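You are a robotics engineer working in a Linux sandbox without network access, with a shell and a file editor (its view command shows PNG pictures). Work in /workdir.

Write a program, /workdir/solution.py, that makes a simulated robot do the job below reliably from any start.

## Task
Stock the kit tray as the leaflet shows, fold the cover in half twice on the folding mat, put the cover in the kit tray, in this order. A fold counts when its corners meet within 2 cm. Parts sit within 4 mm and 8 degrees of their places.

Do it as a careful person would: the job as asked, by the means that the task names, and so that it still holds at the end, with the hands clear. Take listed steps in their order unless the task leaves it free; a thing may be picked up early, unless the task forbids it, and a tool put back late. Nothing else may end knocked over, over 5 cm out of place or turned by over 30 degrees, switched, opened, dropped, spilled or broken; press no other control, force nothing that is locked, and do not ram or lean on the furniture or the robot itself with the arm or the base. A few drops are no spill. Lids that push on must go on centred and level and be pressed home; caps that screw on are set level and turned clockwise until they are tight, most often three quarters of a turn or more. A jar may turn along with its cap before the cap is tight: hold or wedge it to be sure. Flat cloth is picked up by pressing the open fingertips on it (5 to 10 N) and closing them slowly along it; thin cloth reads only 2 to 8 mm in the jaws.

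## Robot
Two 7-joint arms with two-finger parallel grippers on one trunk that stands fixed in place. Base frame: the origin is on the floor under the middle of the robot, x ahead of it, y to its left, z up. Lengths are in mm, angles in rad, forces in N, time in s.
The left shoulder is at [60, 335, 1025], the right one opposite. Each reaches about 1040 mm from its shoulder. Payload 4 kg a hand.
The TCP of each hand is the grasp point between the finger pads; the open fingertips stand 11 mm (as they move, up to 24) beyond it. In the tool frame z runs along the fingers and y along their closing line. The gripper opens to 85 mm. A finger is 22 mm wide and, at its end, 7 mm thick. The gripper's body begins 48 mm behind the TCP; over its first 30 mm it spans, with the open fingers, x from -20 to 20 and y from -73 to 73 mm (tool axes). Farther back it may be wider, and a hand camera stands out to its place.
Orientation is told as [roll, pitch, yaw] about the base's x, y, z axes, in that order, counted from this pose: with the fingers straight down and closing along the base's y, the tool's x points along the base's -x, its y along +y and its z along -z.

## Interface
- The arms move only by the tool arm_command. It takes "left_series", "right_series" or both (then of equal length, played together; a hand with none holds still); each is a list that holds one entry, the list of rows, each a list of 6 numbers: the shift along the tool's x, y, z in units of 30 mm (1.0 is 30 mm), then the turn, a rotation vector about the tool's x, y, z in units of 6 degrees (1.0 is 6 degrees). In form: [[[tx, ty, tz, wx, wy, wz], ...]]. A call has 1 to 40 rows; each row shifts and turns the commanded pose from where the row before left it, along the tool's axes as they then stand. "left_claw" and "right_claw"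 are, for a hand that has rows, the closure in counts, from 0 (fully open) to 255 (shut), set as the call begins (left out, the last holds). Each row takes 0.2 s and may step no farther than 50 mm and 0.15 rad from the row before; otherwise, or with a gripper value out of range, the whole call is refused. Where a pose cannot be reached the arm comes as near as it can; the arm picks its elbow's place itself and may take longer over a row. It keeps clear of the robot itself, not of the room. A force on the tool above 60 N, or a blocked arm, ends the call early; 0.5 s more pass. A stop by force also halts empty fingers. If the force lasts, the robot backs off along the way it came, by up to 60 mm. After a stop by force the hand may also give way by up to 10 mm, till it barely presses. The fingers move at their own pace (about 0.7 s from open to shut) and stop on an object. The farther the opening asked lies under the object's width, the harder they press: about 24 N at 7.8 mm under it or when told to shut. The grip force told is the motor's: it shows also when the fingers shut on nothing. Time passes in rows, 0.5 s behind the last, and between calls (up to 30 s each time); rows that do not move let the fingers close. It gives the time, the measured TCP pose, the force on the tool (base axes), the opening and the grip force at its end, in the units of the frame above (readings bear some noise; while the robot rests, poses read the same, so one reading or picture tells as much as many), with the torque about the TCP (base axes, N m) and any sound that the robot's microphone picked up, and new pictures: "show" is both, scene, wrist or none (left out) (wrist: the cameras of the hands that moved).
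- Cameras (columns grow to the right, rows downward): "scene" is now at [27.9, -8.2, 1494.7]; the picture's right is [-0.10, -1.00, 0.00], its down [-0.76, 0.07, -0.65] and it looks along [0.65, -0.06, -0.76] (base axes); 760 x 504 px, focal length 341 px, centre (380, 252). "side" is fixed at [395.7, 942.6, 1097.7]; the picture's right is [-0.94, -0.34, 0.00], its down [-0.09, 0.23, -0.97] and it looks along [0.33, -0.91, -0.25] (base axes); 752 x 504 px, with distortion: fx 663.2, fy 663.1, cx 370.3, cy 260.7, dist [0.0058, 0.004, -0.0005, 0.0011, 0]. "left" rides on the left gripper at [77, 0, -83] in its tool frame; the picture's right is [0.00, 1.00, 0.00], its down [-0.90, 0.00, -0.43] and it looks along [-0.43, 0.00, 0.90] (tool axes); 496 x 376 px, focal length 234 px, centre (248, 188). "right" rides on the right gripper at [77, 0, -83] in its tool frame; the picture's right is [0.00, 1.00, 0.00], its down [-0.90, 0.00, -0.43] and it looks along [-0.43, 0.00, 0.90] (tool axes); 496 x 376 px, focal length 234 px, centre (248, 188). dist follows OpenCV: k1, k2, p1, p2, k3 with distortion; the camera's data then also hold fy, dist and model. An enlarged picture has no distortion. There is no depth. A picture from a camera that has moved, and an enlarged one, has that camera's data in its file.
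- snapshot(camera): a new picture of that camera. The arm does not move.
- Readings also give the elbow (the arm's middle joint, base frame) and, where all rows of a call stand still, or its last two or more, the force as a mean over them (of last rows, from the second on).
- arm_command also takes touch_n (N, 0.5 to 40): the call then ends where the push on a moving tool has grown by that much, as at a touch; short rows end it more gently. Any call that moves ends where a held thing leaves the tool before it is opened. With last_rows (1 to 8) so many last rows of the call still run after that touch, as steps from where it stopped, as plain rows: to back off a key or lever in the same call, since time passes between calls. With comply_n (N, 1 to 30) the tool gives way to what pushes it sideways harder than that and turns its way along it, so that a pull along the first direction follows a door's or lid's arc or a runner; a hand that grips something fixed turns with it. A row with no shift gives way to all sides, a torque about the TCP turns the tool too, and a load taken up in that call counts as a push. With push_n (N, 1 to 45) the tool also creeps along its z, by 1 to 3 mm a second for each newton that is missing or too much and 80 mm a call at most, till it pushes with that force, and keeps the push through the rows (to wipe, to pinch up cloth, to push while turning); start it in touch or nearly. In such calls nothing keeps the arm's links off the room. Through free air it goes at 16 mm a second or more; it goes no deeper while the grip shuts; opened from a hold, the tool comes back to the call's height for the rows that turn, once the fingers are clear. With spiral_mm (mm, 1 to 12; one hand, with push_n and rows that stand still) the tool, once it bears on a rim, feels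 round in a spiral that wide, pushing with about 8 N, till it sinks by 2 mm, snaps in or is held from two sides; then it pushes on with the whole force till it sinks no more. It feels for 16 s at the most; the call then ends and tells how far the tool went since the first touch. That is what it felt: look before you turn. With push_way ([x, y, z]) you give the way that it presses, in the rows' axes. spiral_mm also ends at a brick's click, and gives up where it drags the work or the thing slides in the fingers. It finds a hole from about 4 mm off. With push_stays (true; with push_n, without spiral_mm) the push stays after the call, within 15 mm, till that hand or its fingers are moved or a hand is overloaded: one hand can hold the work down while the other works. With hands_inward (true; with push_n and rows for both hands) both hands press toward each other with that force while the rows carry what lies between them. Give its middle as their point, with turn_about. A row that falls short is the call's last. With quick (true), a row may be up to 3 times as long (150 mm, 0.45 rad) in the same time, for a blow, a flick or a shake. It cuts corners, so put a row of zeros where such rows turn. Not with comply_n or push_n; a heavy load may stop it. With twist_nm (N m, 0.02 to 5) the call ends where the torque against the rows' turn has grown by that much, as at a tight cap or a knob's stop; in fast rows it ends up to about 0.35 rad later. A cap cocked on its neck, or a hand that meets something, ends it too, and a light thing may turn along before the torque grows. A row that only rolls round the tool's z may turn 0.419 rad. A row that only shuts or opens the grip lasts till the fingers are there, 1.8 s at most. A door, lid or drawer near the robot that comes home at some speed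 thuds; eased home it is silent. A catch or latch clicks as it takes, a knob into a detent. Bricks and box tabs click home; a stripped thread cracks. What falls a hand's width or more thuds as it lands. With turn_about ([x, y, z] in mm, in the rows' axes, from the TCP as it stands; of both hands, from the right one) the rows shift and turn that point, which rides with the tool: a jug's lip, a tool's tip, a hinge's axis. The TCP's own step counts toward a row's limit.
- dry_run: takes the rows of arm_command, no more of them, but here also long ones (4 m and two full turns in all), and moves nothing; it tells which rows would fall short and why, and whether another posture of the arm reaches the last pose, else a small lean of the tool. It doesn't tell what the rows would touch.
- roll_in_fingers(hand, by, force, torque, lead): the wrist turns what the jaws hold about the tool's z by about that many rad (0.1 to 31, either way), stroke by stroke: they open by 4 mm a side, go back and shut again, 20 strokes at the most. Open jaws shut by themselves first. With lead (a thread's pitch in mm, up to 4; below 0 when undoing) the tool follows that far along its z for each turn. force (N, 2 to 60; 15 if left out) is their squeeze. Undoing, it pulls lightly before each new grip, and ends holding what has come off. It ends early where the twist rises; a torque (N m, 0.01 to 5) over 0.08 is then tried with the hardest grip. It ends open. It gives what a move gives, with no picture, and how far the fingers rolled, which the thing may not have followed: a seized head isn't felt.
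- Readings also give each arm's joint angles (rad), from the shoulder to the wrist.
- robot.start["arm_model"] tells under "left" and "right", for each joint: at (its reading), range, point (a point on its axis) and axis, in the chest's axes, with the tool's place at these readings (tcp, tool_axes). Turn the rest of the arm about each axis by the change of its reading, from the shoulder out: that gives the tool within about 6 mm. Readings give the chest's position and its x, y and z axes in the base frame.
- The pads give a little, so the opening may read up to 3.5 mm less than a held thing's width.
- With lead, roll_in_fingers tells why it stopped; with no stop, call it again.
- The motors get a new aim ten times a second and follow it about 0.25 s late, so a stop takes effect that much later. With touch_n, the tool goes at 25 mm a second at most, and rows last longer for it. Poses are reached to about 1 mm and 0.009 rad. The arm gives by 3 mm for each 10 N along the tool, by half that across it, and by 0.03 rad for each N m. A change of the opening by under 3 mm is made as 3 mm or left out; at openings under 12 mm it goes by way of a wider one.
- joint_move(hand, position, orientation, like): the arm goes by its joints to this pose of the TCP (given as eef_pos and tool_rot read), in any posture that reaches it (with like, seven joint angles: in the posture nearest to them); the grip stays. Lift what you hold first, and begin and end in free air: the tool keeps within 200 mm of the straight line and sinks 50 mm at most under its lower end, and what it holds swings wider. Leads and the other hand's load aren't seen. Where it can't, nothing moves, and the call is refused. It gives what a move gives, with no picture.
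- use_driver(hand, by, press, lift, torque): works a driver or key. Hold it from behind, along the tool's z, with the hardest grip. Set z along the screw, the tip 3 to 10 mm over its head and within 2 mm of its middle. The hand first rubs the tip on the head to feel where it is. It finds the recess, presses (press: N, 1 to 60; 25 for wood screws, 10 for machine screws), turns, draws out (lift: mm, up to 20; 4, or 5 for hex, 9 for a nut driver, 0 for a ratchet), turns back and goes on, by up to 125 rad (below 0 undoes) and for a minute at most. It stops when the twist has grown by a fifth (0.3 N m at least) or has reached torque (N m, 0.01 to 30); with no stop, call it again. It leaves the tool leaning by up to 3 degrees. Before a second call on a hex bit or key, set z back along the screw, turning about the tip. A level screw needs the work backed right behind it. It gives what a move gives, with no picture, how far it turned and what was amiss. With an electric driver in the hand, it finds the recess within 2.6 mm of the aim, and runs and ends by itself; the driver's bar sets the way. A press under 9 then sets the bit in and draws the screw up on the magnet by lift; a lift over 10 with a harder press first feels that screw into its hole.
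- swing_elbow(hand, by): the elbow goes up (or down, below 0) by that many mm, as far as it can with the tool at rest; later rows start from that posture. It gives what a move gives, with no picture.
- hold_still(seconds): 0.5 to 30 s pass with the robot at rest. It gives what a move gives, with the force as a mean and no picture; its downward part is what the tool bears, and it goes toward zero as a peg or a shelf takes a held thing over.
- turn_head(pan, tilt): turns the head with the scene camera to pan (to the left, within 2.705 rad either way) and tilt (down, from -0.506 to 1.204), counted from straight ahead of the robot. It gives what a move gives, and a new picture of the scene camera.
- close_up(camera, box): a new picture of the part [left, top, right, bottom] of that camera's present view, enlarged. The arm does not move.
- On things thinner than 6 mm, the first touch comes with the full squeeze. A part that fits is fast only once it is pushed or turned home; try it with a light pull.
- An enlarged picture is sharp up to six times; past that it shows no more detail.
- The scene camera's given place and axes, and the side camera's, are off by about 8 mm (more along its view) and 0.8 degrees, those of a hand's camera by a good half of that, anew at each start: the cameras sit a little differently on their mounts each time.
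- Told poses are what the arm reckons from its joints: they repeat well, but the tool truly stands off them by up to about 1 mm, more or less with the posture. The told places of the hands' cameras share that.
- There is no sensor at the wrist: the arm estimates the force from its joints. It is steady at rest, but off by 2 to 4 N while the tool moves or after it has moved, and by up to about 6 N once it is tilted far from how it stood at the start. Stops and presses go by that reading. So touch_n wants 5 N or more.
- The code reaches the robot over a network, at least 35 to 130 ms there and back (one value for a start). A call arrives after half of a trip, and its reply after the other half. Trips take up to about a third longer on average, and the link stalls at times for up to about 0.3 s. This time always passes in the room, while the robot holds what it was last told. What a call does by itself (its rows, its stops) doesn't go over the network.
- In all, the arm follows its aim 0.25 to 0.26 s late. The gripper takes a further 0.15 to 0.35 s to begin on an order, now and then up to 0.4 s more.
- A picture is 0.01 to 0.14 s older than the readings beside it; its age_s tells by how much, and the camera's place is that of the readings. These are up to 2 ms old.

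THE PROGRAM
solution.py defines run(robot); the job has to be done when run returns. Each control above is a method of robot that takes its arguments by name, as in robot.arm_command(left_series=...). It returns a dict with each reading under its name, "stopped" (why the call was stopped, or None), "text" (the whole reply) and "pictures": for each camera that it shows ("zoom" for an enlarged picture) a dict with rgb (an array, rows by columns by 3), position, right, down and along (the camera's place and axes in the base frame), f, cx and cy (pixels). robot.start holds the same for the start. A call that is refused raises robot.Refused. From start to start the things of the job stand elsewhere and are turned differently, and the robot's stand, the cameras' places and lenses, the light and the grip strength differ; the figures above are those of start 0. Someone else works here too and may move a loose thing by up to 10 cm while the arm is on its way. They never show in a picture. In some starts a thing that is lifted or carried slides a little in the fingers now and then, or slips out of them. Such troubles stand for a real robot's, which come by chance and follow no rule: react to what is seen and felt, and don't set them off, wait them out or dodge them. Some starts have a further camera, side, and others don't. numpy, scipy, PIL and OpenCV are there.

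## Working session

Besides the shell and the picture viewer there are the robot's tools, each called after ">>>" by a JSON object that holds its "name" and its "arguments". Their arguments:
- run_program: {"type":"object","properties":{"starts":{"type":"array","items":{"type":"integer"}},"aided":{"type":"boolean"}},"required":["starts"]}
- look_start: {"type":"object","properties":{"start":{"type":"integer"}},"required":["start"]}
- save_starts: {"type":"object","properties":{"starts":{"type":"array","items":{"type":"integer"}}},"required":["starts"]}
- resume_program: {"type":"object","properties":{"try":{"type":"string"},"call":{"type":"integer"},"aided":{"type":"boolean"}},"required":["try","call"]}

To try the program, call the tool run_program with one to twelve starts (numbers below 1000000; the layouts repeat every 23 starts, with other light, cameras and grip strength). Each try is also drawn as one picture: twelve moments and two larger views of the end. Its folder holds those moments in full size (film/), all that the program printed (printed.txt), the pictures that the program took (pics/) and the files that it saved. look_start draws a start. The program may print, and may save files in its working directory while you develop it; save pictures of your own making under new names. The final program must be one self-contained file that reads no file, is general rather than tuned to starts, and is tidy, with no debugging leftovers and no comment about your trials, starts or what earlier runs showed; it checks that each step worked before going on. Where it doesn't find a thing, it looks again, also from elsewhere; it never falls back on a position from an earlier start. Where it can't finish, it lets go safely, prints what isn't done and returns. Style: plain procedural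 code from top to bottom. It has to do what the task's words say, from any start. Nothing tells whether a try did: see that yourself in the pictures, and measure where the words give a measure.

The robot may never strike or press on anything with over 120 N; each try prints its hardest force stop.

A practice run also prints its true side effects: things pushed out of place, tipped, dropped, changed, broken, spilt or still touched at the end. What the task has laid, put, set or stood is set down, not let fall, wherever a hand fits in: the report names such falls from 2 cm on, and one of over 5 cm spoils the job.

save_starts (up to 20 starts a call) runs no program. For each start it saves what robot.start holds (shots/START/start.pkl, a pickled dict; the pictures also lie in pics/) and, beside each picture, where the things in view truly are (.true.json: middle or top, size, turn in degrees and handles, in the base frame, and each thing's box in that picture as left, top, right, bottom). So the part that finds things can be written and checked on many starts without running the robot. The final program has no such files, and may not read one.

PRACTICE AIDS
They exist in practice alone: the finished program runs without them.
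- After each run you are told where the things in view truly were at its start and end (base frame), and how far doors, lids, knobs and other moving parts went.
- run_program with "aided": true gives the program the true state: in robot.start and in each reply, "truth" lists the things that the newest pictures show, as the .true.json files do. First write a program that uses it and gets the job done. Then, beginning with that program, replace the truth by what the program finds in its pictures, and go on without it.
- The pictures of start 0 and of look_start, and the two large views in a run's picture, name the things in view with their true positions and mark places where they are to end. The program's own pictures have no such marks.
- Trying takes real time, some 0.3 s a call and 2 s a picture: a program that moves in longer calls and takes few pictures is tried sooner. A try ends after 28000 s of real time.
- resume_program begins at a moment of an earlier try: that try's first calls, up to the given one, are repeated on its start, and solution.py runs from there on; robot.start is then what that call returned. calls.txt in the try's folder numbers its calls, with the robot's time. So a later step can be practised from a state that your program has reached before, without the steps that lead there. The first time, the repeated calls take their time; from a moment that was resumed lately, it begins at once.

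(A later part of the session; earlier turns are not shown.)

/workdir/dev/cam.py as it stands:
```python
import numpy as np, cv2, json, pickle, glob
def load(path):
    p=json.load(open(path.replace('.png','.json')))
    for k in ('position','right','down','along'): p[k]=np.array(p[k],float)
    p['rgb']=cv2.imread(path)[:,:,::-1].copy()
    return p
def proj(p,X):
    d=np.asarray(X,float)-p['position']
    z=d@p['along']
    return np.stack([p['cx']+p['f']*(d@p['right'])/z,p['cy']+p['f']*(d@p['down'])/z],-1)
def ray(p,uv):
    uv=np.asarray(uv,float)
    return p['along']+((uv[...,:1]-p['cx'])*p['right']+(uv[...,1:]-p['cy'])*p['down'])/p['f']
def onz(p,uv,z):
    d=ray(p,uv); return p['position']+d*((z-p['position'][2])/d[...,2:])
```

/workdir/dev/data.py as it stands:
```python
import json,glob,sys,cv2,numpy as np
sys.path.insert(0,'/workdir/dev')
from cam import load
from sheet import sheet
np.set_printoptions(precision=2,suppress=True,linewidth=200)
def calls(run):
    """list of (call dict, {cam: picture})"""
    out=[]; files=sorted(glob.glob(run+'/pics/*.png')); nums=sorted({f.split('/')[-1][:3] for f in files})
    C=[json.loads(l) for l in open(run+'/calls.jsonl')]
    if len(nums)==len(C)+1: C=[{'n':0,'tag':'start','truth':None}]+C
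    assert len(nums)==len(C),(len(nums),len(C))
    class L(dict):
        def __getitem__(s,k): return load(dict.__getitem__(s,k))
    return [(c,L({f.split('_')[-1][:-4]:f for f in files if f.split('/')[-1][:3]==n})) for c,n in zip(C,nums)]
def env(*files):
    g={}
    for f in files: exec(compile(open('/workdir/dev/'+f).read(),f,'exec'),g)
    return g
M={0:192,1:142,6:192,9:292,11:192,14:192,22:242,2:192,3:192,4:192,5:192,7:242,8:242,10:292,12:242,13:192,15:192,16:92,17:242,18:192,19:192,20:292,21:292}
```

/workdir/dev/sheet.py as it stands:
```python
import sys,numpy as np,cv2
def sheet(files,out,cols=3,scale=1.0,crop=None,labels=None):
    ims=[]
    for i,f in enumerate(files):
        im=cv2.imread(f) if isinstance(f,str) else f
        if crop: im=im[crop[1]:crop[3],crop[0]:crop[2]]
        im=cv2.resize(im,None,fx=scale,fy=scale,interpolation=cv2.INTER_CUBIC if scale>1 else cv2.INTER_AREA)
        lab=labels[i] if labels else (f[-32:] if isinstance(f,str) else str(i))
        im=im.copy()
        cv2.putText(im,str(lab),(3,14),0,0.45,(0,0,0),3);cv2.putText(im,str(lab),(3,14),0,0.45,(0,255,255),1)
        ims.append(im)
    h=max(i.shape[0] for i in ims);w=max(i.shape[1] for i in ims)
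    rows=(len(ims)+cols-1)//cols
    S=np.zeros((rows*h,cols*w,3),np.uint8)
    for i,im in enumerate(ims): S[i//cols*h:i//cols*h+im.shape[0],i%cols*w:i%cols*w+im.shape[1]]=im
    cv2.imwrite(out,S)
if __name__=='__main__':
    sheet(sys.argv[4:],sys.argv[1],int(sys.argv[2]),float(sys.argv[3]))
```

```bash
cd /workdir; cat dev/t_fold.py; python dev/t_fold.py 038 036 2>&1 | tail -50
```

```text
import sys,glob,re,numpy as np
def pts(l): return np.array(eval(re.search(r'\[\[.*?\]\]',l).group(0)),float)
for pat in sys.argv[1:]:
  for d in sorted(glob.glob('/workdir/runs/%s*'%pat)):
    try: L=open(d+'/log.txt').read().split('\n')
    except OSError: continue
    n=0
    for l in L:
        if l.startswith('== spread'): n+=1
        if l.startswith('C flat'):
            o=pts(l); c=o.mean(0)
            idx=[int(np.argmax((o-c)[:,:2]@w)) for w in ((-1,-1),(1,-1),(1,1),(-1,1))]  # NR FR FL NL
            o=o[idx]; ref=np.array([(-174,-207),(174,-207),(174,207),(-174,207)])
            q=o[:,:2]-c[:2]; a=np.arctan2((ref[:,0]*q[:,1]-ref[:,1]*q[:,0]).sum(),(ref*q).sum())
            e=q@np.array([[np.cos(a),-np.sin(a)],[np.sin(a),np.cos(a)]])-ref
            print('\n'+d[14:].replace('_start','/'),'n%d'%(n-1),'flat',' '.join('%d,%d,%d'%(*r,z-743) for r,z in zip(e,o[:,2])),end=''); n=0
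        f=lambda v:'%d,%d,%d'%tuple(v)
        if l.startswith('C strip'):
            o=pts(l)[idx]; print(' | strip R',f(o[1]-o[0]),'L',f(o[2]-o[3]),end='')
        if l.startswith(('C packet','C end')):
            o=pts(l)[idx]; print(' |',l[2:5],' '.join(f(p-o[0]) for p in o[1:]),'gap %d'%np.linalg.norm(o[:,None]-o,axis=-1).max(),end='')
print()

038/27 n6 flat -2,3,0 7,6,0 -5,-11,11 0,2,7 | strip R 4,-3,-1 L 4,-11,-3 | pac 3,5,0 11,-4,13 1,-4,16 gap 18
038/28 n3 flat -4,-1,0 0,6,0 -1,-2,13 5,-2,0 | strip R 2,3,-1 L 2,11,-7 | pac -3,-8,1 4,7,0 4,-8,5 gap 16
038/29 n5 flat -4,0,8 3,3,0 0,-2,14 1,0,5 | strip R 2,4,-3 L 4,8,-4 | pac 1,-1,2 -1,8,3 -8,-19,6 gap 28
038/32 n2 flat 5,0,4 -5,5,0 -1,-5,13 1,0,0 | strip R 6,-2,-5 L 11,-4,-7 | pac 7,3,2 6,4,3 3,3,6 gap 7
038/34 n3 flat 0,0,4 1,5,14 0,-8,7 -2,2,0 | strip R 4,-4,-3 L 1,-6,-2 | pac 1,-1,2 11,7,2 10,8,3 gap 13
038/39 n4 flat 8,4,10 -3,2,15 -2,-7,14 -1,0,0 | strip R 10,-14,-16 L 1,-5,-2 | pac 1,1,11 14,10,8 11,11,9 gap 18
038/43 n7 flat -1,0,2 -6,16,14 0,-6,1 8,-9,11 | strip R 14,7,-14 L 0,14,-15 | pac 4,-5,13 10,6,10 10,-25,16 gap 31
038/47 n4 flat 7,3,9 -6,3,18 -1,-5,13 0,-2,0 | strip R 12,-10,-18 L 2,1,-1 | pac 0,0,5 -4,6,7 -8,-4,4 gap 11
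036/26 n5 flat 5,-5,9 -18,25,17 9,-10,0 3,-10,0 | strip R 14,4,-16 L -2,10,0
036/26 n2 flat 0,-1,8 -5,13,15 4,-5,11 2,-6,0 | strip R 11,9,-17 L 3,11,-6
036/29 n5 flat -2,-1,0 0,8,3 0,-5,15 2,-1,0 | strip R 10,9,1 L 14,5,-13 | pac 2,-4,2 9,12,3 5,-6,7 gap 18 | end 2,-7,2 11,-1,6 8,-20,8 gap 22
036/30 n4 flat 2,3,1 4,8,6 -6,-16,20 0,5,0 | strip R 6,-3,-1 L 1,-5,-1 | pac 9,14,0 9,12,2 6,11,7 gap 16 | end 8,5,1 11,4,3 7,-4,7 gap 12
036/34 n4 flat 8,-1,0 -11,14,6 1,-11,9 1,-1,7 | strip R 0,17,-7 L 13,2,0 | pac 4,-11,6 -9,-1,18 -20,-17,29 gap 39 | end 1,-16,3 -14,-15,16 -23,-29,25 gap 44
036/47 n3 flat 0,-3,4 -5,6,14 2,0,9 3,-3,11 | strip R 11,1,-15 L 3,8,-7 | pac 1,-5,1 8,13,2 9,1,15 gap 19 | end -1,-11,2 4,-5,5 5,-24,14 gap 28
```

```bash
cd /workdir; cat dev/t_fold2.py; python dev/t_fold2.py 038 2>&1 | tail -60
```

```text
import sys,glob,re,numpy as np
def pts(l): return np.array(eval(re.search(r'\[\[.*?\]\]',l).group(0)),float)
f=lambda v:'%d,%d,%d'%tuple(v)
for pat in sys.argv[1:]:
  for d in sorted(glob.glob('/workdir/runs/%s*'%pat)):
    try: L=open(d+'/log.txt').read().split('\n')
    except OSError: continue
    R={}
    for l in L:
        if l.startswith('C flat'):
            o=pts(l); c=o.mean(0)
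            idx=[int(np.argmax((o-c)[:,:2]@w)) for w in ((-1,-1),(1,-1),(1,1),(-1,1))]; R={}
        m=re.match(r'C (strip|gripped|front|on|turned|laid|packet) #\d+ (\S+) (\S+)',l)
        if m: R[m.group(1)]=(pts(l)[idx],m.group(2),m.group(3))
    if 'packet' in R:
        print(d[14:].replace('_start','/'),'w',R['gripped'][1:],R['laid'][1:])
        for name,a,b in (('NL-FL',3,2),('NR-FR',0,1),('FL-FR',2,1)):
            print('   ',name,' | '.join(f(o[a]-o[b]) if not(name=='FL-FR' and k in('strip','gripped')) else '-' for k,(o,_,_) in R.items()))
038/27 w ('2.5', '2.5') ('2.5', '2.5')
    NL-FL -4,11,3 | -1,4,6 | -13,-8,-1 | -1,-9,4 | -9,1,4 | -10,-1,2 | -10,0,3
    NR-FR -4,3,1 | -1,7,2 | 7,-4,18 | 5,-4,0 | -3,-6,-1 | -4,-5,0 | -3,-5,0
    FL-FR - | - | -24,10,4 | 7,7,13 | 9,-7,12 | 7,-9,13 | 8,-9,13
038/28 w ('2.1', '11.2') ('2.1', '3.2')
    NL-FL -2,-11,7 | 3,-11,4 | -13,4,15 | 15,0,5 | 1,-15,5 | 0,-15,5 | 0,-15,5
    NR-FR -2,-3,1 | 1,-1,1 | 0,-3,-3 | -4,1,-1 | 1,4,-1 | 3,9,-1 | 3,8,-1
    FL-FR - | - | -12,13,-18 | -14,7,-1 | 6,15,-1 | 7,15,-1 | 7,15,-1
038/29 w ('2.0', '2.3') ('2.0', '2.3')
    NL-FL -4,-8,4 | -1,-11,9 | -16,-1,20 | 27,-9,3 | -7,-27,4 | -7,-28,4 | -7,-27,3
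    NR-FR -2,-4,3 | 2,0,4 | 6,0,1 | -2,0,-2 | -1,2,-2 | 0,1,-2 | -1,1,-2
    FL-FR - | - | 0,8,-16 | -10,-2,1 | -2,9,1 | -2,9,1 | -2,9,1
038/32 w ('2.4', '2.4') ('2.4', '2.4')
    NL-FL -11,4,7 | -4,0,12 | -16,-11,1 | 0,-4,2 | -3,0,2 | -3,0,3 | -3,-1,3
    NR-FR -6,2,5 | -4,4,7 | 19,-8,13 | 5,-8,-2 | -8,-6,-2 | -7,-3,-2 | -7,-3,-2
    FL-FR - | - | -12,5,0 | -2,-1,2 | -1,1,1 | -1,1,1 | -1,1,1
038/34 w ('2.0', '2.4') ('2.0', '2.4')
    NL-FL -1,6,2 | 5,2,2 | -8,0,-4 | -1,-2,2 | -1,1,2 | -1,1,1 | -1,1,1
    NR-FR -4,4,3 | -1,6,3 | 25,-4,10 | 0,-1,-1 | -1,0,-2 | -1,1,-2 | -1,1,-2
    FL-FR - | - | -8,15,-10 | -8,10,0 | 10,9,-1 | 10,8,0 | 10,8,0
038/39 w ('2.0', '2.8') ('2.0', '3.2')
    NL-FL -1,5,2 | 0,0,6 | -18,-11,-3 | 0,-3,1 | -3,0,1 | -3,1,1 | -3,1,1
    NR-FR -10,14,16 | -1,15,14 | 22,1,11 | 3,1,-12 | -1,-3,-12 | 0,-1,-11 | -1,-1,-11
    FL-FR - | - | 14,18,-11 | -9,13,-2 | 12,10,-3 | 13,9,-2 | 13,9,-3
038/43 w ('2.3', '2.3') ('2.3', '2.9')
    NL-FL 0,-14,15 | 7,-17,12 | -20,2,24 | 31,1,5 | 3,-32,6 | 0,-31,6 | 0,-31,6
    NR-FR -14,-7,14 | -4,-4,16 | 18,-13,-3 | -6,-2,-12 | -4,5,-12 | -2,5,-12 | -4,5,-13
    FL-FR - | - | -7,-1,-18 | -12,6,-2 | 5,12,-3 | 7,11,-3 | 6,11,-3
038/47 w ('2.0', '3.2') ('2.3', '3.2')
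    NL-FL -2,-1,1 | -2,-2,3 | -17,-2,7 | 5,-3,-1 | -3,-5,0 | -5,-10,-3 | -4,-10,-3
    NR-FR -12,10,18 | 2,11,17 | 31,-10,11 | 0,0,-7 | 0,0,-4 | 0,0,-5 | 0,0,-5
    FL-FR - | - | 4,1,-16 | -6,-4,2 | -4,5,2 | -3,6,2 | -4,6,2
```

```bash
cd /workdir; cat dev/t_pick.py; grep -h "^C \(strip\|packet\|laid\|gripped\|front\|on\)" runs/038_start29/log.txt runs/038_start43/log.txt runs/036_start34/log.txt | cut -c1-20
```

```text
# usage: t_pick.py cols scale run:n:cam ...
from data import *
F=[];L=[];cache={}
for a in sys.argv[3:]:
    r,ns,cam=a.split(':')
    if r not in cache: cache[r]={c['n']:(c,p) for c,p in calls('/workdir/runs/'+r)}
    lo,hi=(map(int,ns.split('-')) if '-' in ns else (int(ns),int(ns)))
    for n in range(lo,hi+1):
        if n in cache[r]:
            c,p=cache[r][n]
            for k in p:
                if k[0] in cam: F.append(dict.__getitem__(p,k)); L.append('%s #%d %s %s'%(r[9:],n,k[0],c['tag']))
F=[cv2.imread(f) for f in F]; F=[cv2.resize(f,(500,int(500*f.shape[0]/f.shape[1])),interpolation=cv2.INTER_AREA) for f in F]
print(len(F)); sheet(F,'/tmp/a.png',int(sys.argv[1]),float(sys.argv[2]),labels=L)
C strip #135 36.0 36
C gripped #148 2.0 2
C front #151 2.0 2.3
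C on #154 2.0 2.3 [[
C laid #161 2.0 2.3 
C packet #166 36.0 3
C strip #194 35.6 35
C gripped #207 2.3 2
C front #210 2.3 2.9
C on #213 2.3 2.9 [[
C laid #218 2.3 2.9 
C packet #223 36.4 3
C strip #246 36.4 36
C gripped #259 2.0 2
C front #262 2.0 2.4
C on #265 2.0 2.4 [[
C laid #270 2.0 2.4 
C packet #275 36.0 3
```

```bash
cd /workdir/dev; cat data.py | head -40; cat > t_crop.py <<'E'
# usage: t_crop.py cols size run:n ...  crops the yellow region of the zoom/first picture of that call
from data import *
F=[];L=[];cache={}
for a in sys.argv[3:]:
    r,n=a.split(':')
    if r not in cache: cache[r]={c['n']:(c,p) for c,p in calls('/workdir/runs/'+r)}
    c,p=cache[r][int(n)]; k=list(p)[0]
    im=cv2.imread(dict.__getitem__(p,k)); f=im.astype(float)
    y=((f[...,2]-f[...,0])/(f[...,2]+f[...,0]+10)>0.2)&((f[...,1]-f[...,0])/(f[...,1]+f[...,0]+10)>0.14)
    n_,lab,st,_=cv2.connectedComponentsWithStats(np.uint8(y)); x0,y0,w,h=st[1+np.argmax(st[1:,4]),:4]
    im=im[max(y0-15,0):y0+h+15,max(x0-15,0):x0+w+15]; s=int(sys.argv[2])
    F.append(cv2.resize(im,(s,int(s*0.75)),interpolation=cv2.INTER_CUBIC)); L.append(a)
sheet(F,'/tmp/a.png',int(sys.argv[1]),1.0,labels=L)
E
python t_crop.py 3 420 038_start29:135 038_start43:194 036_start34:246 038_start29:166 038_start43:223 036_start34:275
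```

```text
import json,glob,sys,cv2,numpy as np
sys.path.insert(0,'/workdir/dev')
from cam import load
from sheet import sheet
np.set_printoptions(precision=2,suppress=True,linewidth=200)
def calls(run):
    """list of (call dict, {cam: picture})"""
    out=[]; files=sorted(glob.glob(run+'/pics/*.png')); nums=sorted({f.split('/')[-1][:3] for f in files})
    C=[json.loads(l) for l in open(run+'/calls.jsonl')]
    if len(nums)==len(C)+1: C=[{'n':0,'tag':'start','truth':None}]+C
    assert len(nums)==len(C),(len(nums),len(C))
    class L(dict):
        def __getitem__(s,k): return load(dict.__getitem__(s,k))
    return [(c,L({f.split('_')[-1][:-4]:f for f in files if f.split('/')[-1][:3]==n})) for c,n in zip(C,nums)]
def env(*files):
    g={}
    for f in files: exec(compile(open('/workdir/dev/'+f).read(),f,'exec'),g)
    return g
M={0:192,1:142,6:192,9:292,11:192,14:192,22:242,2:192,3:192,4:192,5:192,7:242,8:242,10:292,12:242,13:192,15:192,16:92,17:242,18:192,19:192,20:292,21:292}
```

View /tmp/a.png

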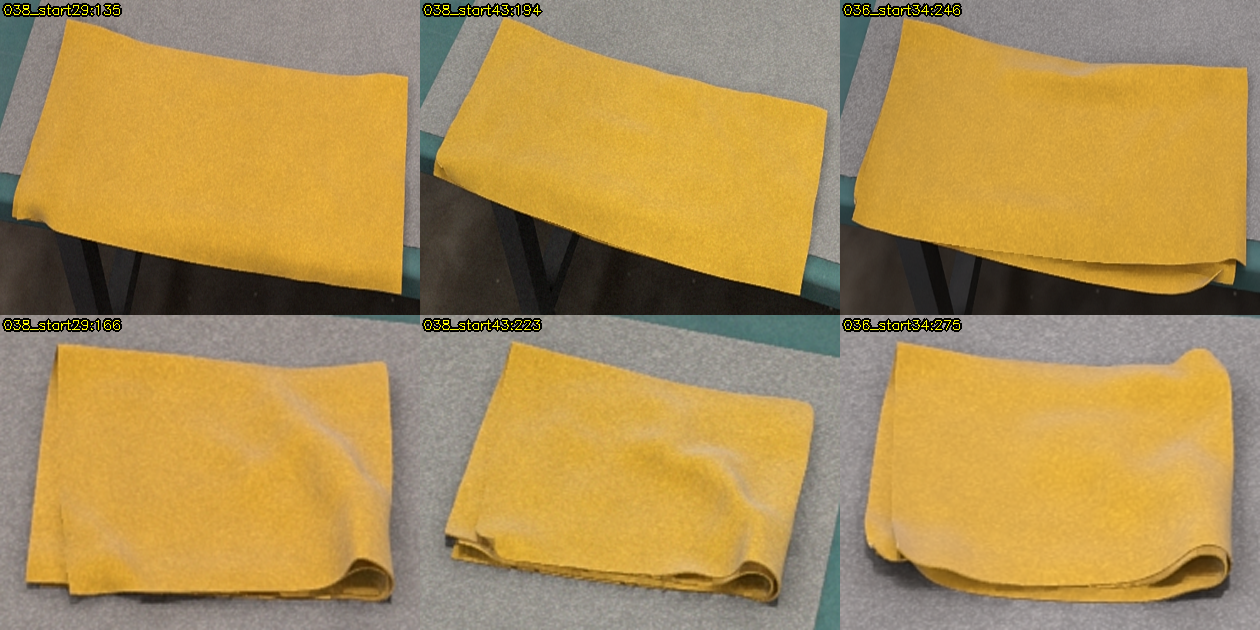

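```bash
cd /workdir; cat dev/sl.sh; awk '/^== spool/,/^== coil/' runs/036_start44/log.txt | grep -v "cover \[" | cut -c1-190 | head -70
```

```text
#!/bin/bash
sed -E 's/ arm_c//; s/, /,/g; s/-?0\.0,/0,/g; s/\.0([],])/\1/g; s/ e-?[0-9]+//g; s/  +/ /g; s/(left|right)_claw/c/g' /workdir/runs/$1/log.txt | grep -v -e " close " -e ^ROOM -e "stops so far" | cut -c1-${W:-130}
== spool 108.0 0.0 0
plan ('spool', array([ 606., -534.,    0.])) [-1.83 -0.2  37.   55.  ]
#18 30.2 arm_c 11 right_claw=0 |r [693.5, -285.8, 900.5] r[-0.0, 0.3, -2.31] F[-1.1, -0.5, -0.8] w85.0 e-356
tray [ 777.18 -249.33   -0.  ] [ 777.6  -248.35   -0.  ]
#20 33.5 arm_c 13 right_claw=90 |r [606.3, -533.7, 871.2] r[0.0, -0.2, -1.83] F[0.8, -0.5, 0.0] w55.4 e-402
spot [ 607.01 -534.41    0.  ]
#22 34.8 arm_c 3 |r [607.3, -534.0, 837.0] r[0.0, -0.2, -1.83] F[-0.5, -0.2, 0.7] w55.4 e-405
spot [ 607.   -534.04    0.  ]
#24 36.9 arm_c 4 touch_n=8 |r [606.5, -534.2, 801.4] r[0.0, -0.2, -1.83] F[-0.3, 0.3, 2.4] w55.4 e-407
#25 38.9 arm_c 4 right_claw=255 |r [606.5, -534.6, 802.2] r[-0.0, -0.2, -1.83] F[-0.4, -0.3, 1.5] w37.4 e-407
      inhand [ 6.27 -0.58 28.52] [606.0, -534.0, 773.0] tilt 0
#27  close camera=right box=[195, 227, 302, 285]
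      inhand [ 6.27 -0.58 28.52] [606.0, -534.0, 773.0] tilt 0
hold [-0.36  0.33 -5.12] level [-0.08 -0.64 -5.17] scale 1.000 squeeze 1.000 [6.06 6.29]
#28 42.5 arm_c 19 |r [640.3, -248.8, 858.9] r[0.0, -0.2, -2.13] F[0.0, -0.5, -0.9] w9.8 e-248
   ! stopped in row 15 (right hand): the held thing left the tool; the commanded pose is now the measured one
#29 43.4 arm_c 2 |r [640.3, -248.7, 858.8] r[0.0, -0.2, -2.13] F[-0.3, 0.3, 0.4] w0.0 e-249
#30 44.4 arm_c 2 |r [640.0, -248.6, 891.3] r[0.0, -0.2, -2.13] F[-0.3, -0.1, 0.5] w0.0 e-251
#31 47.6 arm_c 13 right_claw=0 |r [502.5, -396.4, 1041.7] r[0.0, 0.3, 3.14] F[0.6, 0.2, 0.1] w85.0 e-330
#33 49.5 arm_c 6 right_claw=0 |r [503.0, -247.9, 1040.4] r[0.0, 0.3, 3.14] F[-1.0, -2.4, 0.6] w85.0 e-311
#35 51.5 arm_c 7 right_claw=0 |r [503.6, -77.5, 1041.9] r[0.0, 0.3, 3.14] F[-0.6, -1.1, -0.6] w85.0 e-251
#37 53.8 arm_c 8 right_claw=0 |r [647.1, -248.0, 1041.6] r[0.0, 0.3, 3.14] F[-1.6, 0.3, -0.5] w85.0 e-287
== spool 108.0 0.0 1
#39 55.8 arm_c 2 |r [647.2, -248.2, 1041.6] r[0.0, 0.3, 3.14] F[-1.6, 0.1, -0.7] w85.0 e-287
#40 56.7 arm_c 2 |r [647.2, -248.2, 1041.6] r[0.0, 0.3, 3.14] F[-1.6, 0.3, -0.5] w85.0 e-287
#41 58.9 arm_c 8 right_claw=0 |r [500.9, -397.6, 990.6] r[0.0, 0.3, 3.14] F[-1.2, -0.9, -0.3] w85.0 e-340
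#43 60.8 arm_c 6 right_claw=0 |r [502.4, -247.9, 991.6] r[0.0, 0.31, 3.14] F[0.1, -1.0, -0.9] w85.0 e-311
#45 62.8 arm_c 7 right_claw=0 |r [502.7, -78.5, 991.0] r[-0.0, 0.3, 3.14] F[-0.9, -0.6, 0.6] w85.0 e-247
#47 65.1 arm_c 8 right_claw=0 |r [647.6, -249.0, 991.9] r[0.0, 0.3, 3.14] F[0.4, -1.4, 0.1] w85.0 e-300
== spool 108.0 0.0 2
#49 67.1 arm_c 2 |r [647.5, -248.9, 992.1] r[0.0, 0.3, 3.14] F[0.3, -1.4, 0.3] w85.0 e-300
#50 68.1 arm_c 2 |r [647.6, -248.9, 992.1] r[0.0, 0.3, 3.14] F[0.4, -1.5, 0.1] w85.0 e-300
#51 70.3 arm_c 8 right_claw=0 |r [501.9, -397.4, 1041.9] r[0.0, 0.3, 3.14] F[0.0, 0.0, 0.0] w85.0 e-345
#53 72.1 arm_c 6 right_claw=0 |r [502.0, -248.5, 1041.4] r[0.0, 0.3, 3.14] F[-1.1, -0.7, -0.4] w85.0 e-325
#55 74.2 arm_c 7 right_claw=0 |r [501.4, -79.1, 1042.0] r[-0.0, 0.3, 3.14] F[-0.5, -1.0, 0.3] w85.0 e-271
#57 76.6 arm_c 8 right_claw=0 |r [647.5, -248.0, 1041.3] r[-0.0, 0.3, 3.14] F[-0.8, 0.0, -0.5] w85.0 e-318
== spool 108.0 0.0 3
#59 78.6 arm_c 2 |r [647.4, -247.9, 1041.4] r[-0.0, 0.3, 3.14] F[-0.9, 0.1, -0.5] w85.0 e-318
#60 79.6 arm_c 2 |r [647.4, -247.9, 1041.4] r[-0.0, 0.3, 3.14] F[-0.8, 0.3, -0.5] w85.0 e-318
#61 81.7 arm_c 8 right_claw=0 |r [500.9, -398.3, 991.4] r[0.0, 0.3, 3.14] F[0.3, 0.3, -0.2] w85.0 e-359
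#63 83.6 arm_c 6 right_claw=0 |r [502.4, -247.6, 991.8] r[0.0, 0.3, 3.14] F[-1.1, -1.6, 0.7] w85.0 e-329
#65 85.7 arm_c 7 right_claw=0 |r [502.5, -78.3, 990.4] r[0.0, 0.3, 3.13] F[-0.9, -0.4, 0.8] w85.0 e-265
#67 87.9 arm_c 8 right_claw=0 |r [647.6, -248.5, 991.3] r[0.0, 0.3, -3.14] F[-1.0, 0.4, -0.7] w85.0 e-326
== spool 108.0 0.0 4
#69 89.9 arm_c 2 |r [647.8, -248.7, 991.7] r[0.0, 0.3, 3.14] F[-1.2, 0.5, -0.4] w85.0 e-326
#70 90.9 arm_c 2 |r [647.8, -248.7, 991.7] r[0.0, 0.3, 3.14] F[-1.3, 0.4, -0.4] w85.0 e-326
#71 93.1 arm_c 8 right_claw=0 |r [501.3, -397.2, 1040.3] r[-0.0, 0.3, 3.14] F[0.4, 0.2, -0.1] w85.0 e-358
#73 95.0 arm_c 6 right_claw=0 |r [502.8, -248.3, 1041.6] r[-0.0, 0.3, 3.13] F[-0.7, -1.1, -0.1] w85.0 e-338
#75 97.2 arm_c 7 right_claw=0 |r [502.0, -77.6, 1040.7] r[0.0, 0.3, -3.14] F[-1.0, -0.7, 0.0] w85.0 e-289
#77 99.5 arm_c 8 right_claw=0 |r [647.2, -249.4, 1042.4] r[-0.0, 0.31, 3.14] F[-1.4, 0.1, 0.0] w85.0 e-344
== spool 108.0 0.0 5
#79 101.4 arm_c 2 |r [647.0, -249.2, 1042.4] r[-0.0, 0.31, 3.14] F[-1.3, 0.1, -0.4] w85.0 e-344
#80 102.4 arm_c 2 |r [647.0, -249.2, 1042.5] r[-0.0, 0.31, 3.14] F[-1.2, 0.2, -0.4] w85.0 e-344
#81 104.6 arm_c 8 right_claw=0 |r [501.5, -397.5, 992.6] r[0.0, 0.3, 3.14] F[0.0, 0.7, 0.4] w85.0 e-375
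#83 106.5 arm_c 6 right_claw=0 |r [501.6, -248.2, 991.3] r[0.0, 0.3, 3.14] F[-0.7, -0.9, 0.2] w85.0 e-349
#85 108.5 arm_c 7 right_claw=0 |r [502.3, -78.2, 991.0] r[0.0, 0.3, 3.14] F[-0.6, -1.2, -0.2] w85.0 e-286
#87 110.8 arm_c 8 right_claw=0 |r [647.6, -249.1, 990.7] r[0.0, 0.3, 3.14] F[-1.1, 0.3, -0.7] w85.0 e-357
```

```bash
cd /workdir; awk '/^== box/,/^== edge/' runs/036_start35/log.txt | grep -v "cover \[" | cut -c1-170 | head -60; cat runs/036_start35/printed.txt | tail -5
```

```text
== box -108.0 0.0 0
plan ('box', array([ 564.47, -493.27,    1.91])) [-2.8  0.  30.  48. ]
#107 125.6 arm_c 11 right_claw=0 |r [678.5, -298.5, 901.7] r[0.0, 0.29, -3.14] F[-0.7, 0.3, -1.2] w85.2 e-350
tray [ 778.3  -298.27    0.  ] [ 778.03 -298.06   -0.  ]
#109 128.0 arm_c 9 right_claw=111 |r [563.7, -492.8, 858.3] r[-0.0, 0.0, -2.8] F[-0.5, 2.3, 0.6] w48.4 e-471
spot [ 564.73 -493.74    1.92]
#111 129.2 arm_c 3 |r [565.3, -493.9, 818.5] r[0.0, 0.0, -2.8] F[0.2, 1.9, 0.5] w48.4 e-475
spot [ 564.45 -493.6     1.91]
#113 131.0 arm_c 3 touch_n=8 |r [564.5, -493.5, 789.9] r[0.0, -0.01, -2.8] F[-0.9, 0.3, 1.0] w48.4 e-478
#114 132.8 arm_c 4 right_claw=255 |r [564.5, -493.8, 790.3] r[0.0, -0.01, -2.8] F[0.4, 0.4, 1.7] w30.0 e-478
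      inhand [ 0.93 -0.69 27.29] [565.0, -493.0, 763.0] tilt 0
hold box [ 0.04 -0.22  3.57] [ 1.71 -0.55  0.07 -0.04] 0.42041264962028696
#116 135.4 arm_c 10 |r [657.9, -406.9, 853.7] r[-0.0, 0.0, 3.14] F[0.6, 1.3, 0.3] w0.0 e-409
   ! stopped in row 10 (right hand): the held thing left the tool; the commanded pose is now the measured one
#117 136.3 arm_c 2 |r [657.8, -407.0, 853.7] r[-0.01, 0.0, 3.14] F[0.7, 1.2, 0.3] w0.0 e-410
#118 137.4 arm_c 2 |r [658.0, -406.9, 892.6] r[-0.01, 0.0, 3.14] F[-0.2, 1.6, 1.3] w0.0 e-406
#119 139.6 arm_c 8 right_claw=0 |r [502.5, -447.2, 1041.0] r[0.0, 0.3, -3.14] F[1.4, 0.3, -0.3] w85.2 e-376
#121 141.4 arm_c 6 right_claw=0 |r [503.1, -297.8, 1041.7] r[-0.0, 0.29, 3.14] F[-0.6, 1.6, -0.1] w85.2 e-351
#123 143.4 arm_c 7 right_claw=0 |r [503.9, -127.5, 1041.4] r[0.0, 0.3, 3.14] F[0.0, 0.4, -1.1] w85.2 e-317
#125 145.6 arm_c 8 right_claw=0 |r [647.8, -299.1, 1042.6] r[0.0, 0.3, 3.14] F[-1.0, 1.8, 0.5] w85.2 e-371
== box -108.0 0.0 1
#127 147.5 arm_c 2 |r [647.7, -298.9, 1042.7] r[0.0, 0.3, 3.14] F[-0.7, 1.6, 0.5] w85.2 e-371
#128 148.4 arm_c 2 |r [647.7, -298.9, 1042.7] r[0.0, 0.3, 3.14] F[-0.9, 1.7, 0.5] w85.2 e-371
#129 150.6 arm_c 8 right_claw=0 |r [502.5, -446.8, 991.4] r[0.0, 0.3, 3.14] F[-1.6, 2.0, -0.6] w85.2 e-402
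#131 152.4 arm_c 6 right_claw=0 |r [503.2, -297.7, 992.4] r[0.0, 0.3, 3.14] F[0.3, 0.0, 0.9] w85.2 e-364
#133 154.4 arm_c 7 right_claw=0 |r [503.2, -127.7, 990.9] r[0.0, 0.3, 3.14] F[0.0, 1.0, -0.1] w85.2 e-317
#135 156.7 arm_c 8 right_claw=0 |r [648.4, -298.7, 990.6] r[0.0, 0.29, 3.14] F[0.4, 1.1, -0.2] w85.2 e-385
== box -108.0 0.0 2
#137 158.5 arm_c 2 |r [648.2, -298.5, 990.9] r[0.0, 0.29, 3.14] F[0.4, 1.1, -0.2] w85.2 e-385
#138 159.5 arm_c 2 |r [648.2, -298.5, 990.9] r[0.0, 0.29, 3.14] F[0.4, 1.0, -0.1] w85.2 e-385
#139 161.6 arm_c 8 right_claw=0 |r [502.6, -446.8, 1042.6] r[0.0, 0.3, 3.14] F[0.7, 2.1, -0.4] w85.2 e-398
#141 163.4 arm_c 6 right_claw=0 |r [503.0, -297.6, 1041.8] r[0.0, 0.3, 3.14] F[-0.6, 0.7, -0.8] w85.2 e-366
#143 165.5 arm_c 7 right_claw=0 |r [503.1, -127.3, 1042.3] r[-0.0, 0.3, 3.14] F[-1.1, 0.5, 0.5] w85.2 e-335
#145 167.7 arm_c 8 right_claw=0 |r [648.5, -298.7, 1041.2] r[-0.0, 0.3, 3.14] F[0.6, 1.6, 0.0] w85.2 e-401
== box -108.0 0.0 3
#147 169.4 arm_c 2 |r [648.3, -298.4, 1041.2] r[-0.0, 0.3, 3.14] F[0.6, 1.6, 0.1] w85.2 e-401
#148 170.4 arm_c 2 |r [648.3, -298.4, 1041.2] r[-0.0, 0.3, 3.14] F[0.5, 1.6, 0.0] w85.2 e-401
#149 172.6 arm_c 8 right_claw=0 |r [503.4, -447.9, 992.2] r[0.0, 0.3, -3.14] F[-0.1, 1.4, 0.2] w85.2 e-434
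#151 174.4 arm_c 6 right_claw=0 |r [502.7, -298.0, 991.5] r[0.0, 0.3, -3.14] F[-0.1, 1.3, -0.4] w85.2 e-390
#153 176.4 arm_c 7 right_claw=0 |r [500.7, -128.0, 992.2] r[0.0, 0.3, -3.14] F[0.1, 0.8, 0.2] w85.2 e-337
#155 178.6 arm_c 8 right_claw=0 |r [649.2, -298.1, 990.9] r[-0.0, 0.3, -3.14] F[0.7, 1.4, 0.5] w85.2 e-416
== box -108.0 0.0 4
#157 180.4 arm_c 2 |r [649.0, -297.9, 991.0] r[-0.0, 0.3, -3.14] F[0.7, 1.4, 0.5] w85.2 e-416
#158 181.4 arm_c 2 |r [649.0, -297.9, 991.0] r[-0.0, 0.3, -3.14] F[0.7, 1.3, 0.6] w85.2 e-416
#159 183.5 arm_c 8 right_claw=0 |r [503.8, -447.4, 1043.0] r[0.0, 0.3, -3.14] F[1.1, 1.7, 0.5] w85.2 e-430
#161 185.3 arm_c 6 right_claw=0 |r [503.0, -297.3, 1041.6] r[0.0, 0.3, -3.14] F[0.6, -0.2, -0.1] w85.2 e-391
#163 187.4 arm_c 7 right_claw=0 |r [503.7, -128.2, 1042.3] r[-0.0, 0.3, 3.13] F[0.1, 0.2, -0.3] w85.2 e-351
#165 189.6 arm_c 8 right_claw=0 |r [648.2, -298.1, 1040.5] r[0.0, 0.3, -3.14] F[0.2, 0.9, 0.3] w85.2 e-424
== box -108.0 0.0 5
#167 191.5 arm_c 2 |r [648.1, -297.9, 1040.5] r[0.0, 0.3, -3.14] F[0.2, 0.8, 0.5] w85.2 e-424
#168 192.5 arm_c 2 |r [648.1, -297.9, 1040.6] r[0.0, 0.3, -3.14] F[0.2, 0.9, 0.4] w85.2 e-424
#169 194.6 arm_c 8 right_claw=0 |r [502.8, -447.0, 991.5] r[0.0, 0.3, -3.14] F[0.1, 1.2, 0.2] w85.2 e-464
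#171 196.4 arm_c 6 right_claw=0 |r [502.9, -298.1, 992.9] r[0.0, 0.3, 3.14] F[1.3, 0.5, -0.4] w85.2 e-410
#173 198.5 arm_c 7 right_claw=0 |r [502.5, -127.8, 991.8] r[-0.0, 0.3, 3.14] F[-0.1, 0.1, -0.3] w85.2 e-348
#175 200.7 arm_c 8 right_claw=0 |r [647.0, -298.5, 991.3] r[-0.0, 0.3, 3.14] F[-0.3, 1.3, 0.2] w85.2 e-434
not done the box could not be put into the tray
```

```bash
cd /workdir; for d in runs/*; do [ -f $d/log.txt ] && n=$(grep -c "^== \(spool\|coil\|reel\|box\).* 0$" $d/log.txt) && [ $n -gt 0 ] && echo -n "$(basename $d | sed s/_start/:/)=$n/$(awk '/^== (edge|spread)/{exit} /held thing left/{k++} END{print k+0}' $d/log.txt) "; done; echo; cd dev; python t_pick.py 2 1.2 036_start44:34:r 036_start44:38:r 036_start35:122:r 036_start35:126:r; python - <<'E'
import json
for r,n in (('036_start44',38),('036_start35',126)):
    for l in open('/workdir/runs/%s/calls.jsonl'%r):
        c=json.loads(l)
        if c['n']==n:
            for t in c['truth']:
                if any(k in t['name'] for k in ('spool','box')): print({k:v for k,v in t.items() if k not in('box',)})
E
```

```text
008:0=1/1 008:13=6/0 008:21=1/0 008:6=3/0 009:0=6/0 009:15=6/0 009:17=6/0 009:21=6/0 009:3=6/0 009:6=6/1 009:7=6/0 009:9=6/0 032:1=6/0 032:10=6/2 032:13=6/0 032:16=6/1 032:17=6/0 032:2=6/0 032:20=6/0 032:8=6/0 036:26=6/0 036:27=6/0 036:28=6/0 036:29=6/0 036:30=6/2 036:32=6/0 036:34=6/0 036:35=6/1 036:39=6/0 036:43=6/1 036:44=1/1 036:47=6/0 
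4
{'name': 'thread spool', 'centre': [663.0, -309.0, 762.0], 'size': [38.0, 36.0, 66.0], 'yaw': -97.0, 'tilt': 90, 'foot_top_z': [736.0, 788.0]}
{'name': 'tack box', 'centre': [603.0, -450.0, 762.0], 'size': [30.0, 70.0, 45.0], 'yaw': 177.0, 'tilt': 0, 'foot_top_z': [740.0, 785.0]}
{'name': 'thread spool', 'centre': [660.0, -189.0, 777.0], 'size': [38.0, 36.0, 66.0], 'yaw': -6.0, 'tilt': 0, 'foot_top_z': [744.0, 810.0]}
{'name': 'tack box', 'centre': [659.0, -384.0, 778.0], 'size': [30.0, 70.0, 45.0], 'yaw': 0.0, 'tilt': 92, 'foot_top_z': [757.0, 798.0]}
```

View /tmp/a.png

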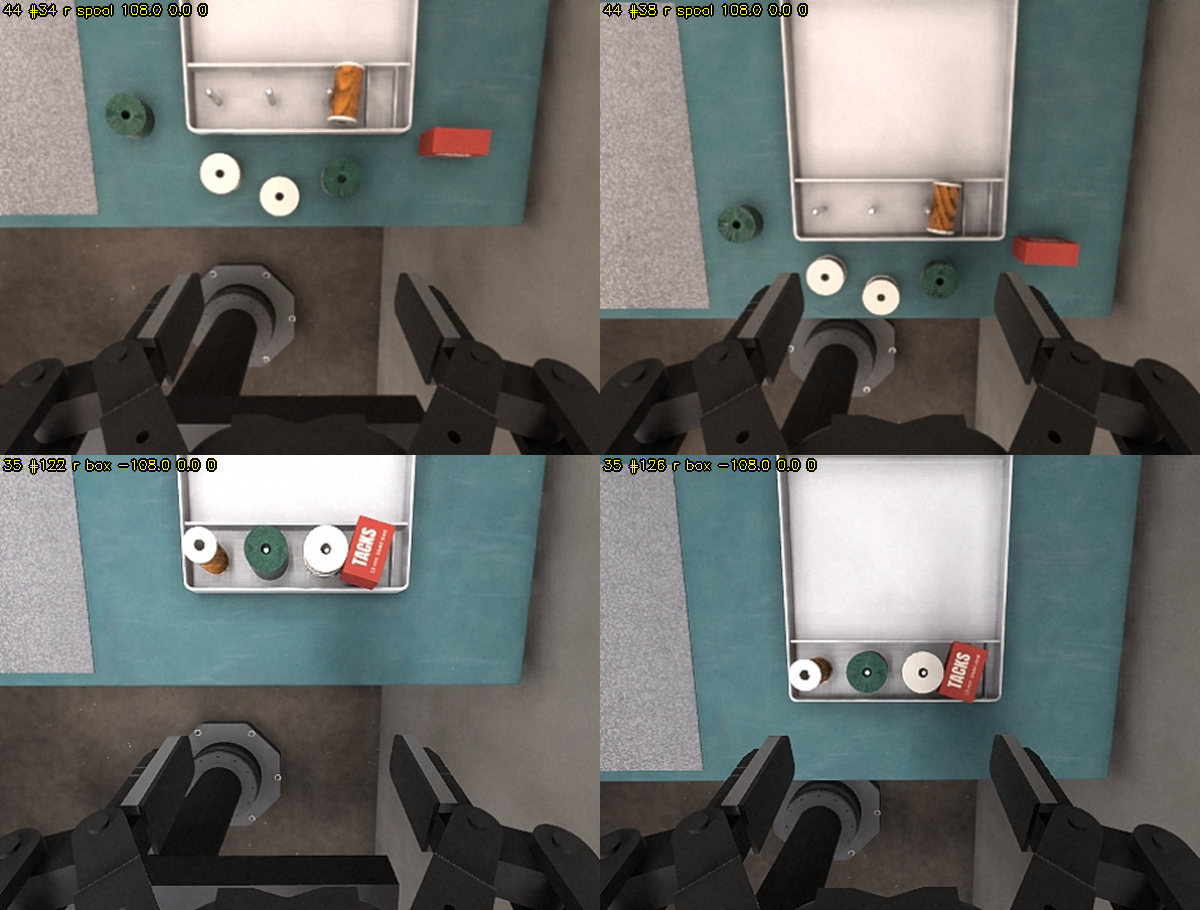

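```bash
cd /workdir; python - <<'E'
import json,re,glob
for d in '008_start0 009_start6 032_start10 032_start16 036_start30 036_start35 036_start43 036_start44'.split():
    L=open('runs/%s/log.txt'%d).read().split('\n'); C=[json.loads(l) for l in open('runs/%s/calls.jsonl'%d)]
    for i,l in enumerate(L):
        if l.startswith(('== edge','== spread')): break
        if l.startswith('== '): tag=l[3:]
        if 'held thing left' in l:
            n=int(L[i-1].split()[0][1:]); pos=re.search(r'\|r (\[.*?\])',L[i-1]).group(1)
            seen={}
            for c in C:
                if n<c['n']<n+12:
                    for t in c['truth'] or []:
                        if t['name'].endswith(tag.split()[0]): seen[tuple(t['centre'])]=t.get('tilt')
            tray=[t['centre'] for c in C for t in c['truth'] or [] if 'tray' in t['name']][0]
            print(d,tag,pos,'tray',tray[:2],seen)
E
python - <<'E'
import json
t=json.load(open('/workdir/shots/0/pics/'+sorted(f for f in __import__('os').listdir('/workdir/shots/0/pics') if 'true' in f and 'scene' in f)[0]))
for x in (t if isinstance(t,list) else t.get('things',t)): print({k:v for k,v in x.items() if k!='box'})
E
```

```text
{'name': 'thread spool', 'centre': [547.0, -353.0, 773.0], 'size': [38.0, 36.0, 66.0], 'yaw': 141.0, 'tilt': 0, 'foot_top_z': [740.0, 806.0]}
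{'name': 'webbing coil', 'centre': [675.0, -124.0, 752.0], 'size': [52.0, 49.0, 24.0], 'yaw': -157.0, 'tilt': 0, 'foot_top_z': [740.0, 764.0]}
{'name': 'piping reel', 'centre': [575.0, -138.0, 752.0], 'size': [52.0, 49.0, 25.0], 'yaw': -118.0, 'tilt': 0, 'foot_top_z': [740.0, 765.0]}
{'name': 'webbing coil', 'centre': [545.0, -474.0, 752.0], 'size': [52.0, 49.0, 24.0], 'yaw': -28.0, 'tilt': 0, 'foot_top_z': [740.0, 764.0]}
{'name': 'piping reel', 'centre': [551.0, -230.0, 752.0], 'size': [52.0, 49.0, 25.0], 'yaw': 92.0, 'tilt': 0, 'foot_top_z': [740.0, 765.0]}
{'name': 'tack box', 'centre': [592.0, -597.0, 762.0], 'size': [30.0, 70.0, 45.0], 'yaw': 103.0, 'tilt': 0, 'foot_top_z': [740.0, 785.0]}
{'name': 'cover', 'centre': [692.0, 199.0, 764.0], 'corners': [[626.0, 341.0, 748.0], [568.0, 246.0, 755.0], [699.0, 84.0, 743.0], [777.0, 159.0, 771.0]], 'top_z': 803.0, 'own_corners': [[776.0, 234.0, 743.0], [728.0, 108.0, 743.0], [747.0, 175.0, 790.0], [626.0, 341.0, 748.0]], 'lies_open': 0.23}
{'name': 'kit tray', 'top': [818.0, -348.0, 744.0], 'size': [282.0, 232.0], 'yaw': -90.0}
{'name': 'kit tray', 'centre': [778.0, -348.0, 765.0], 'size': [290.0, 320.0, 50.0], 'yaw': -90.0, 'tilt': 0, 'foot_top_z': [740.0, 790.0]}Traceback (most recent call last):
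  File "<stdin>", line 14, in <module>
KeyError: 'centre'
```

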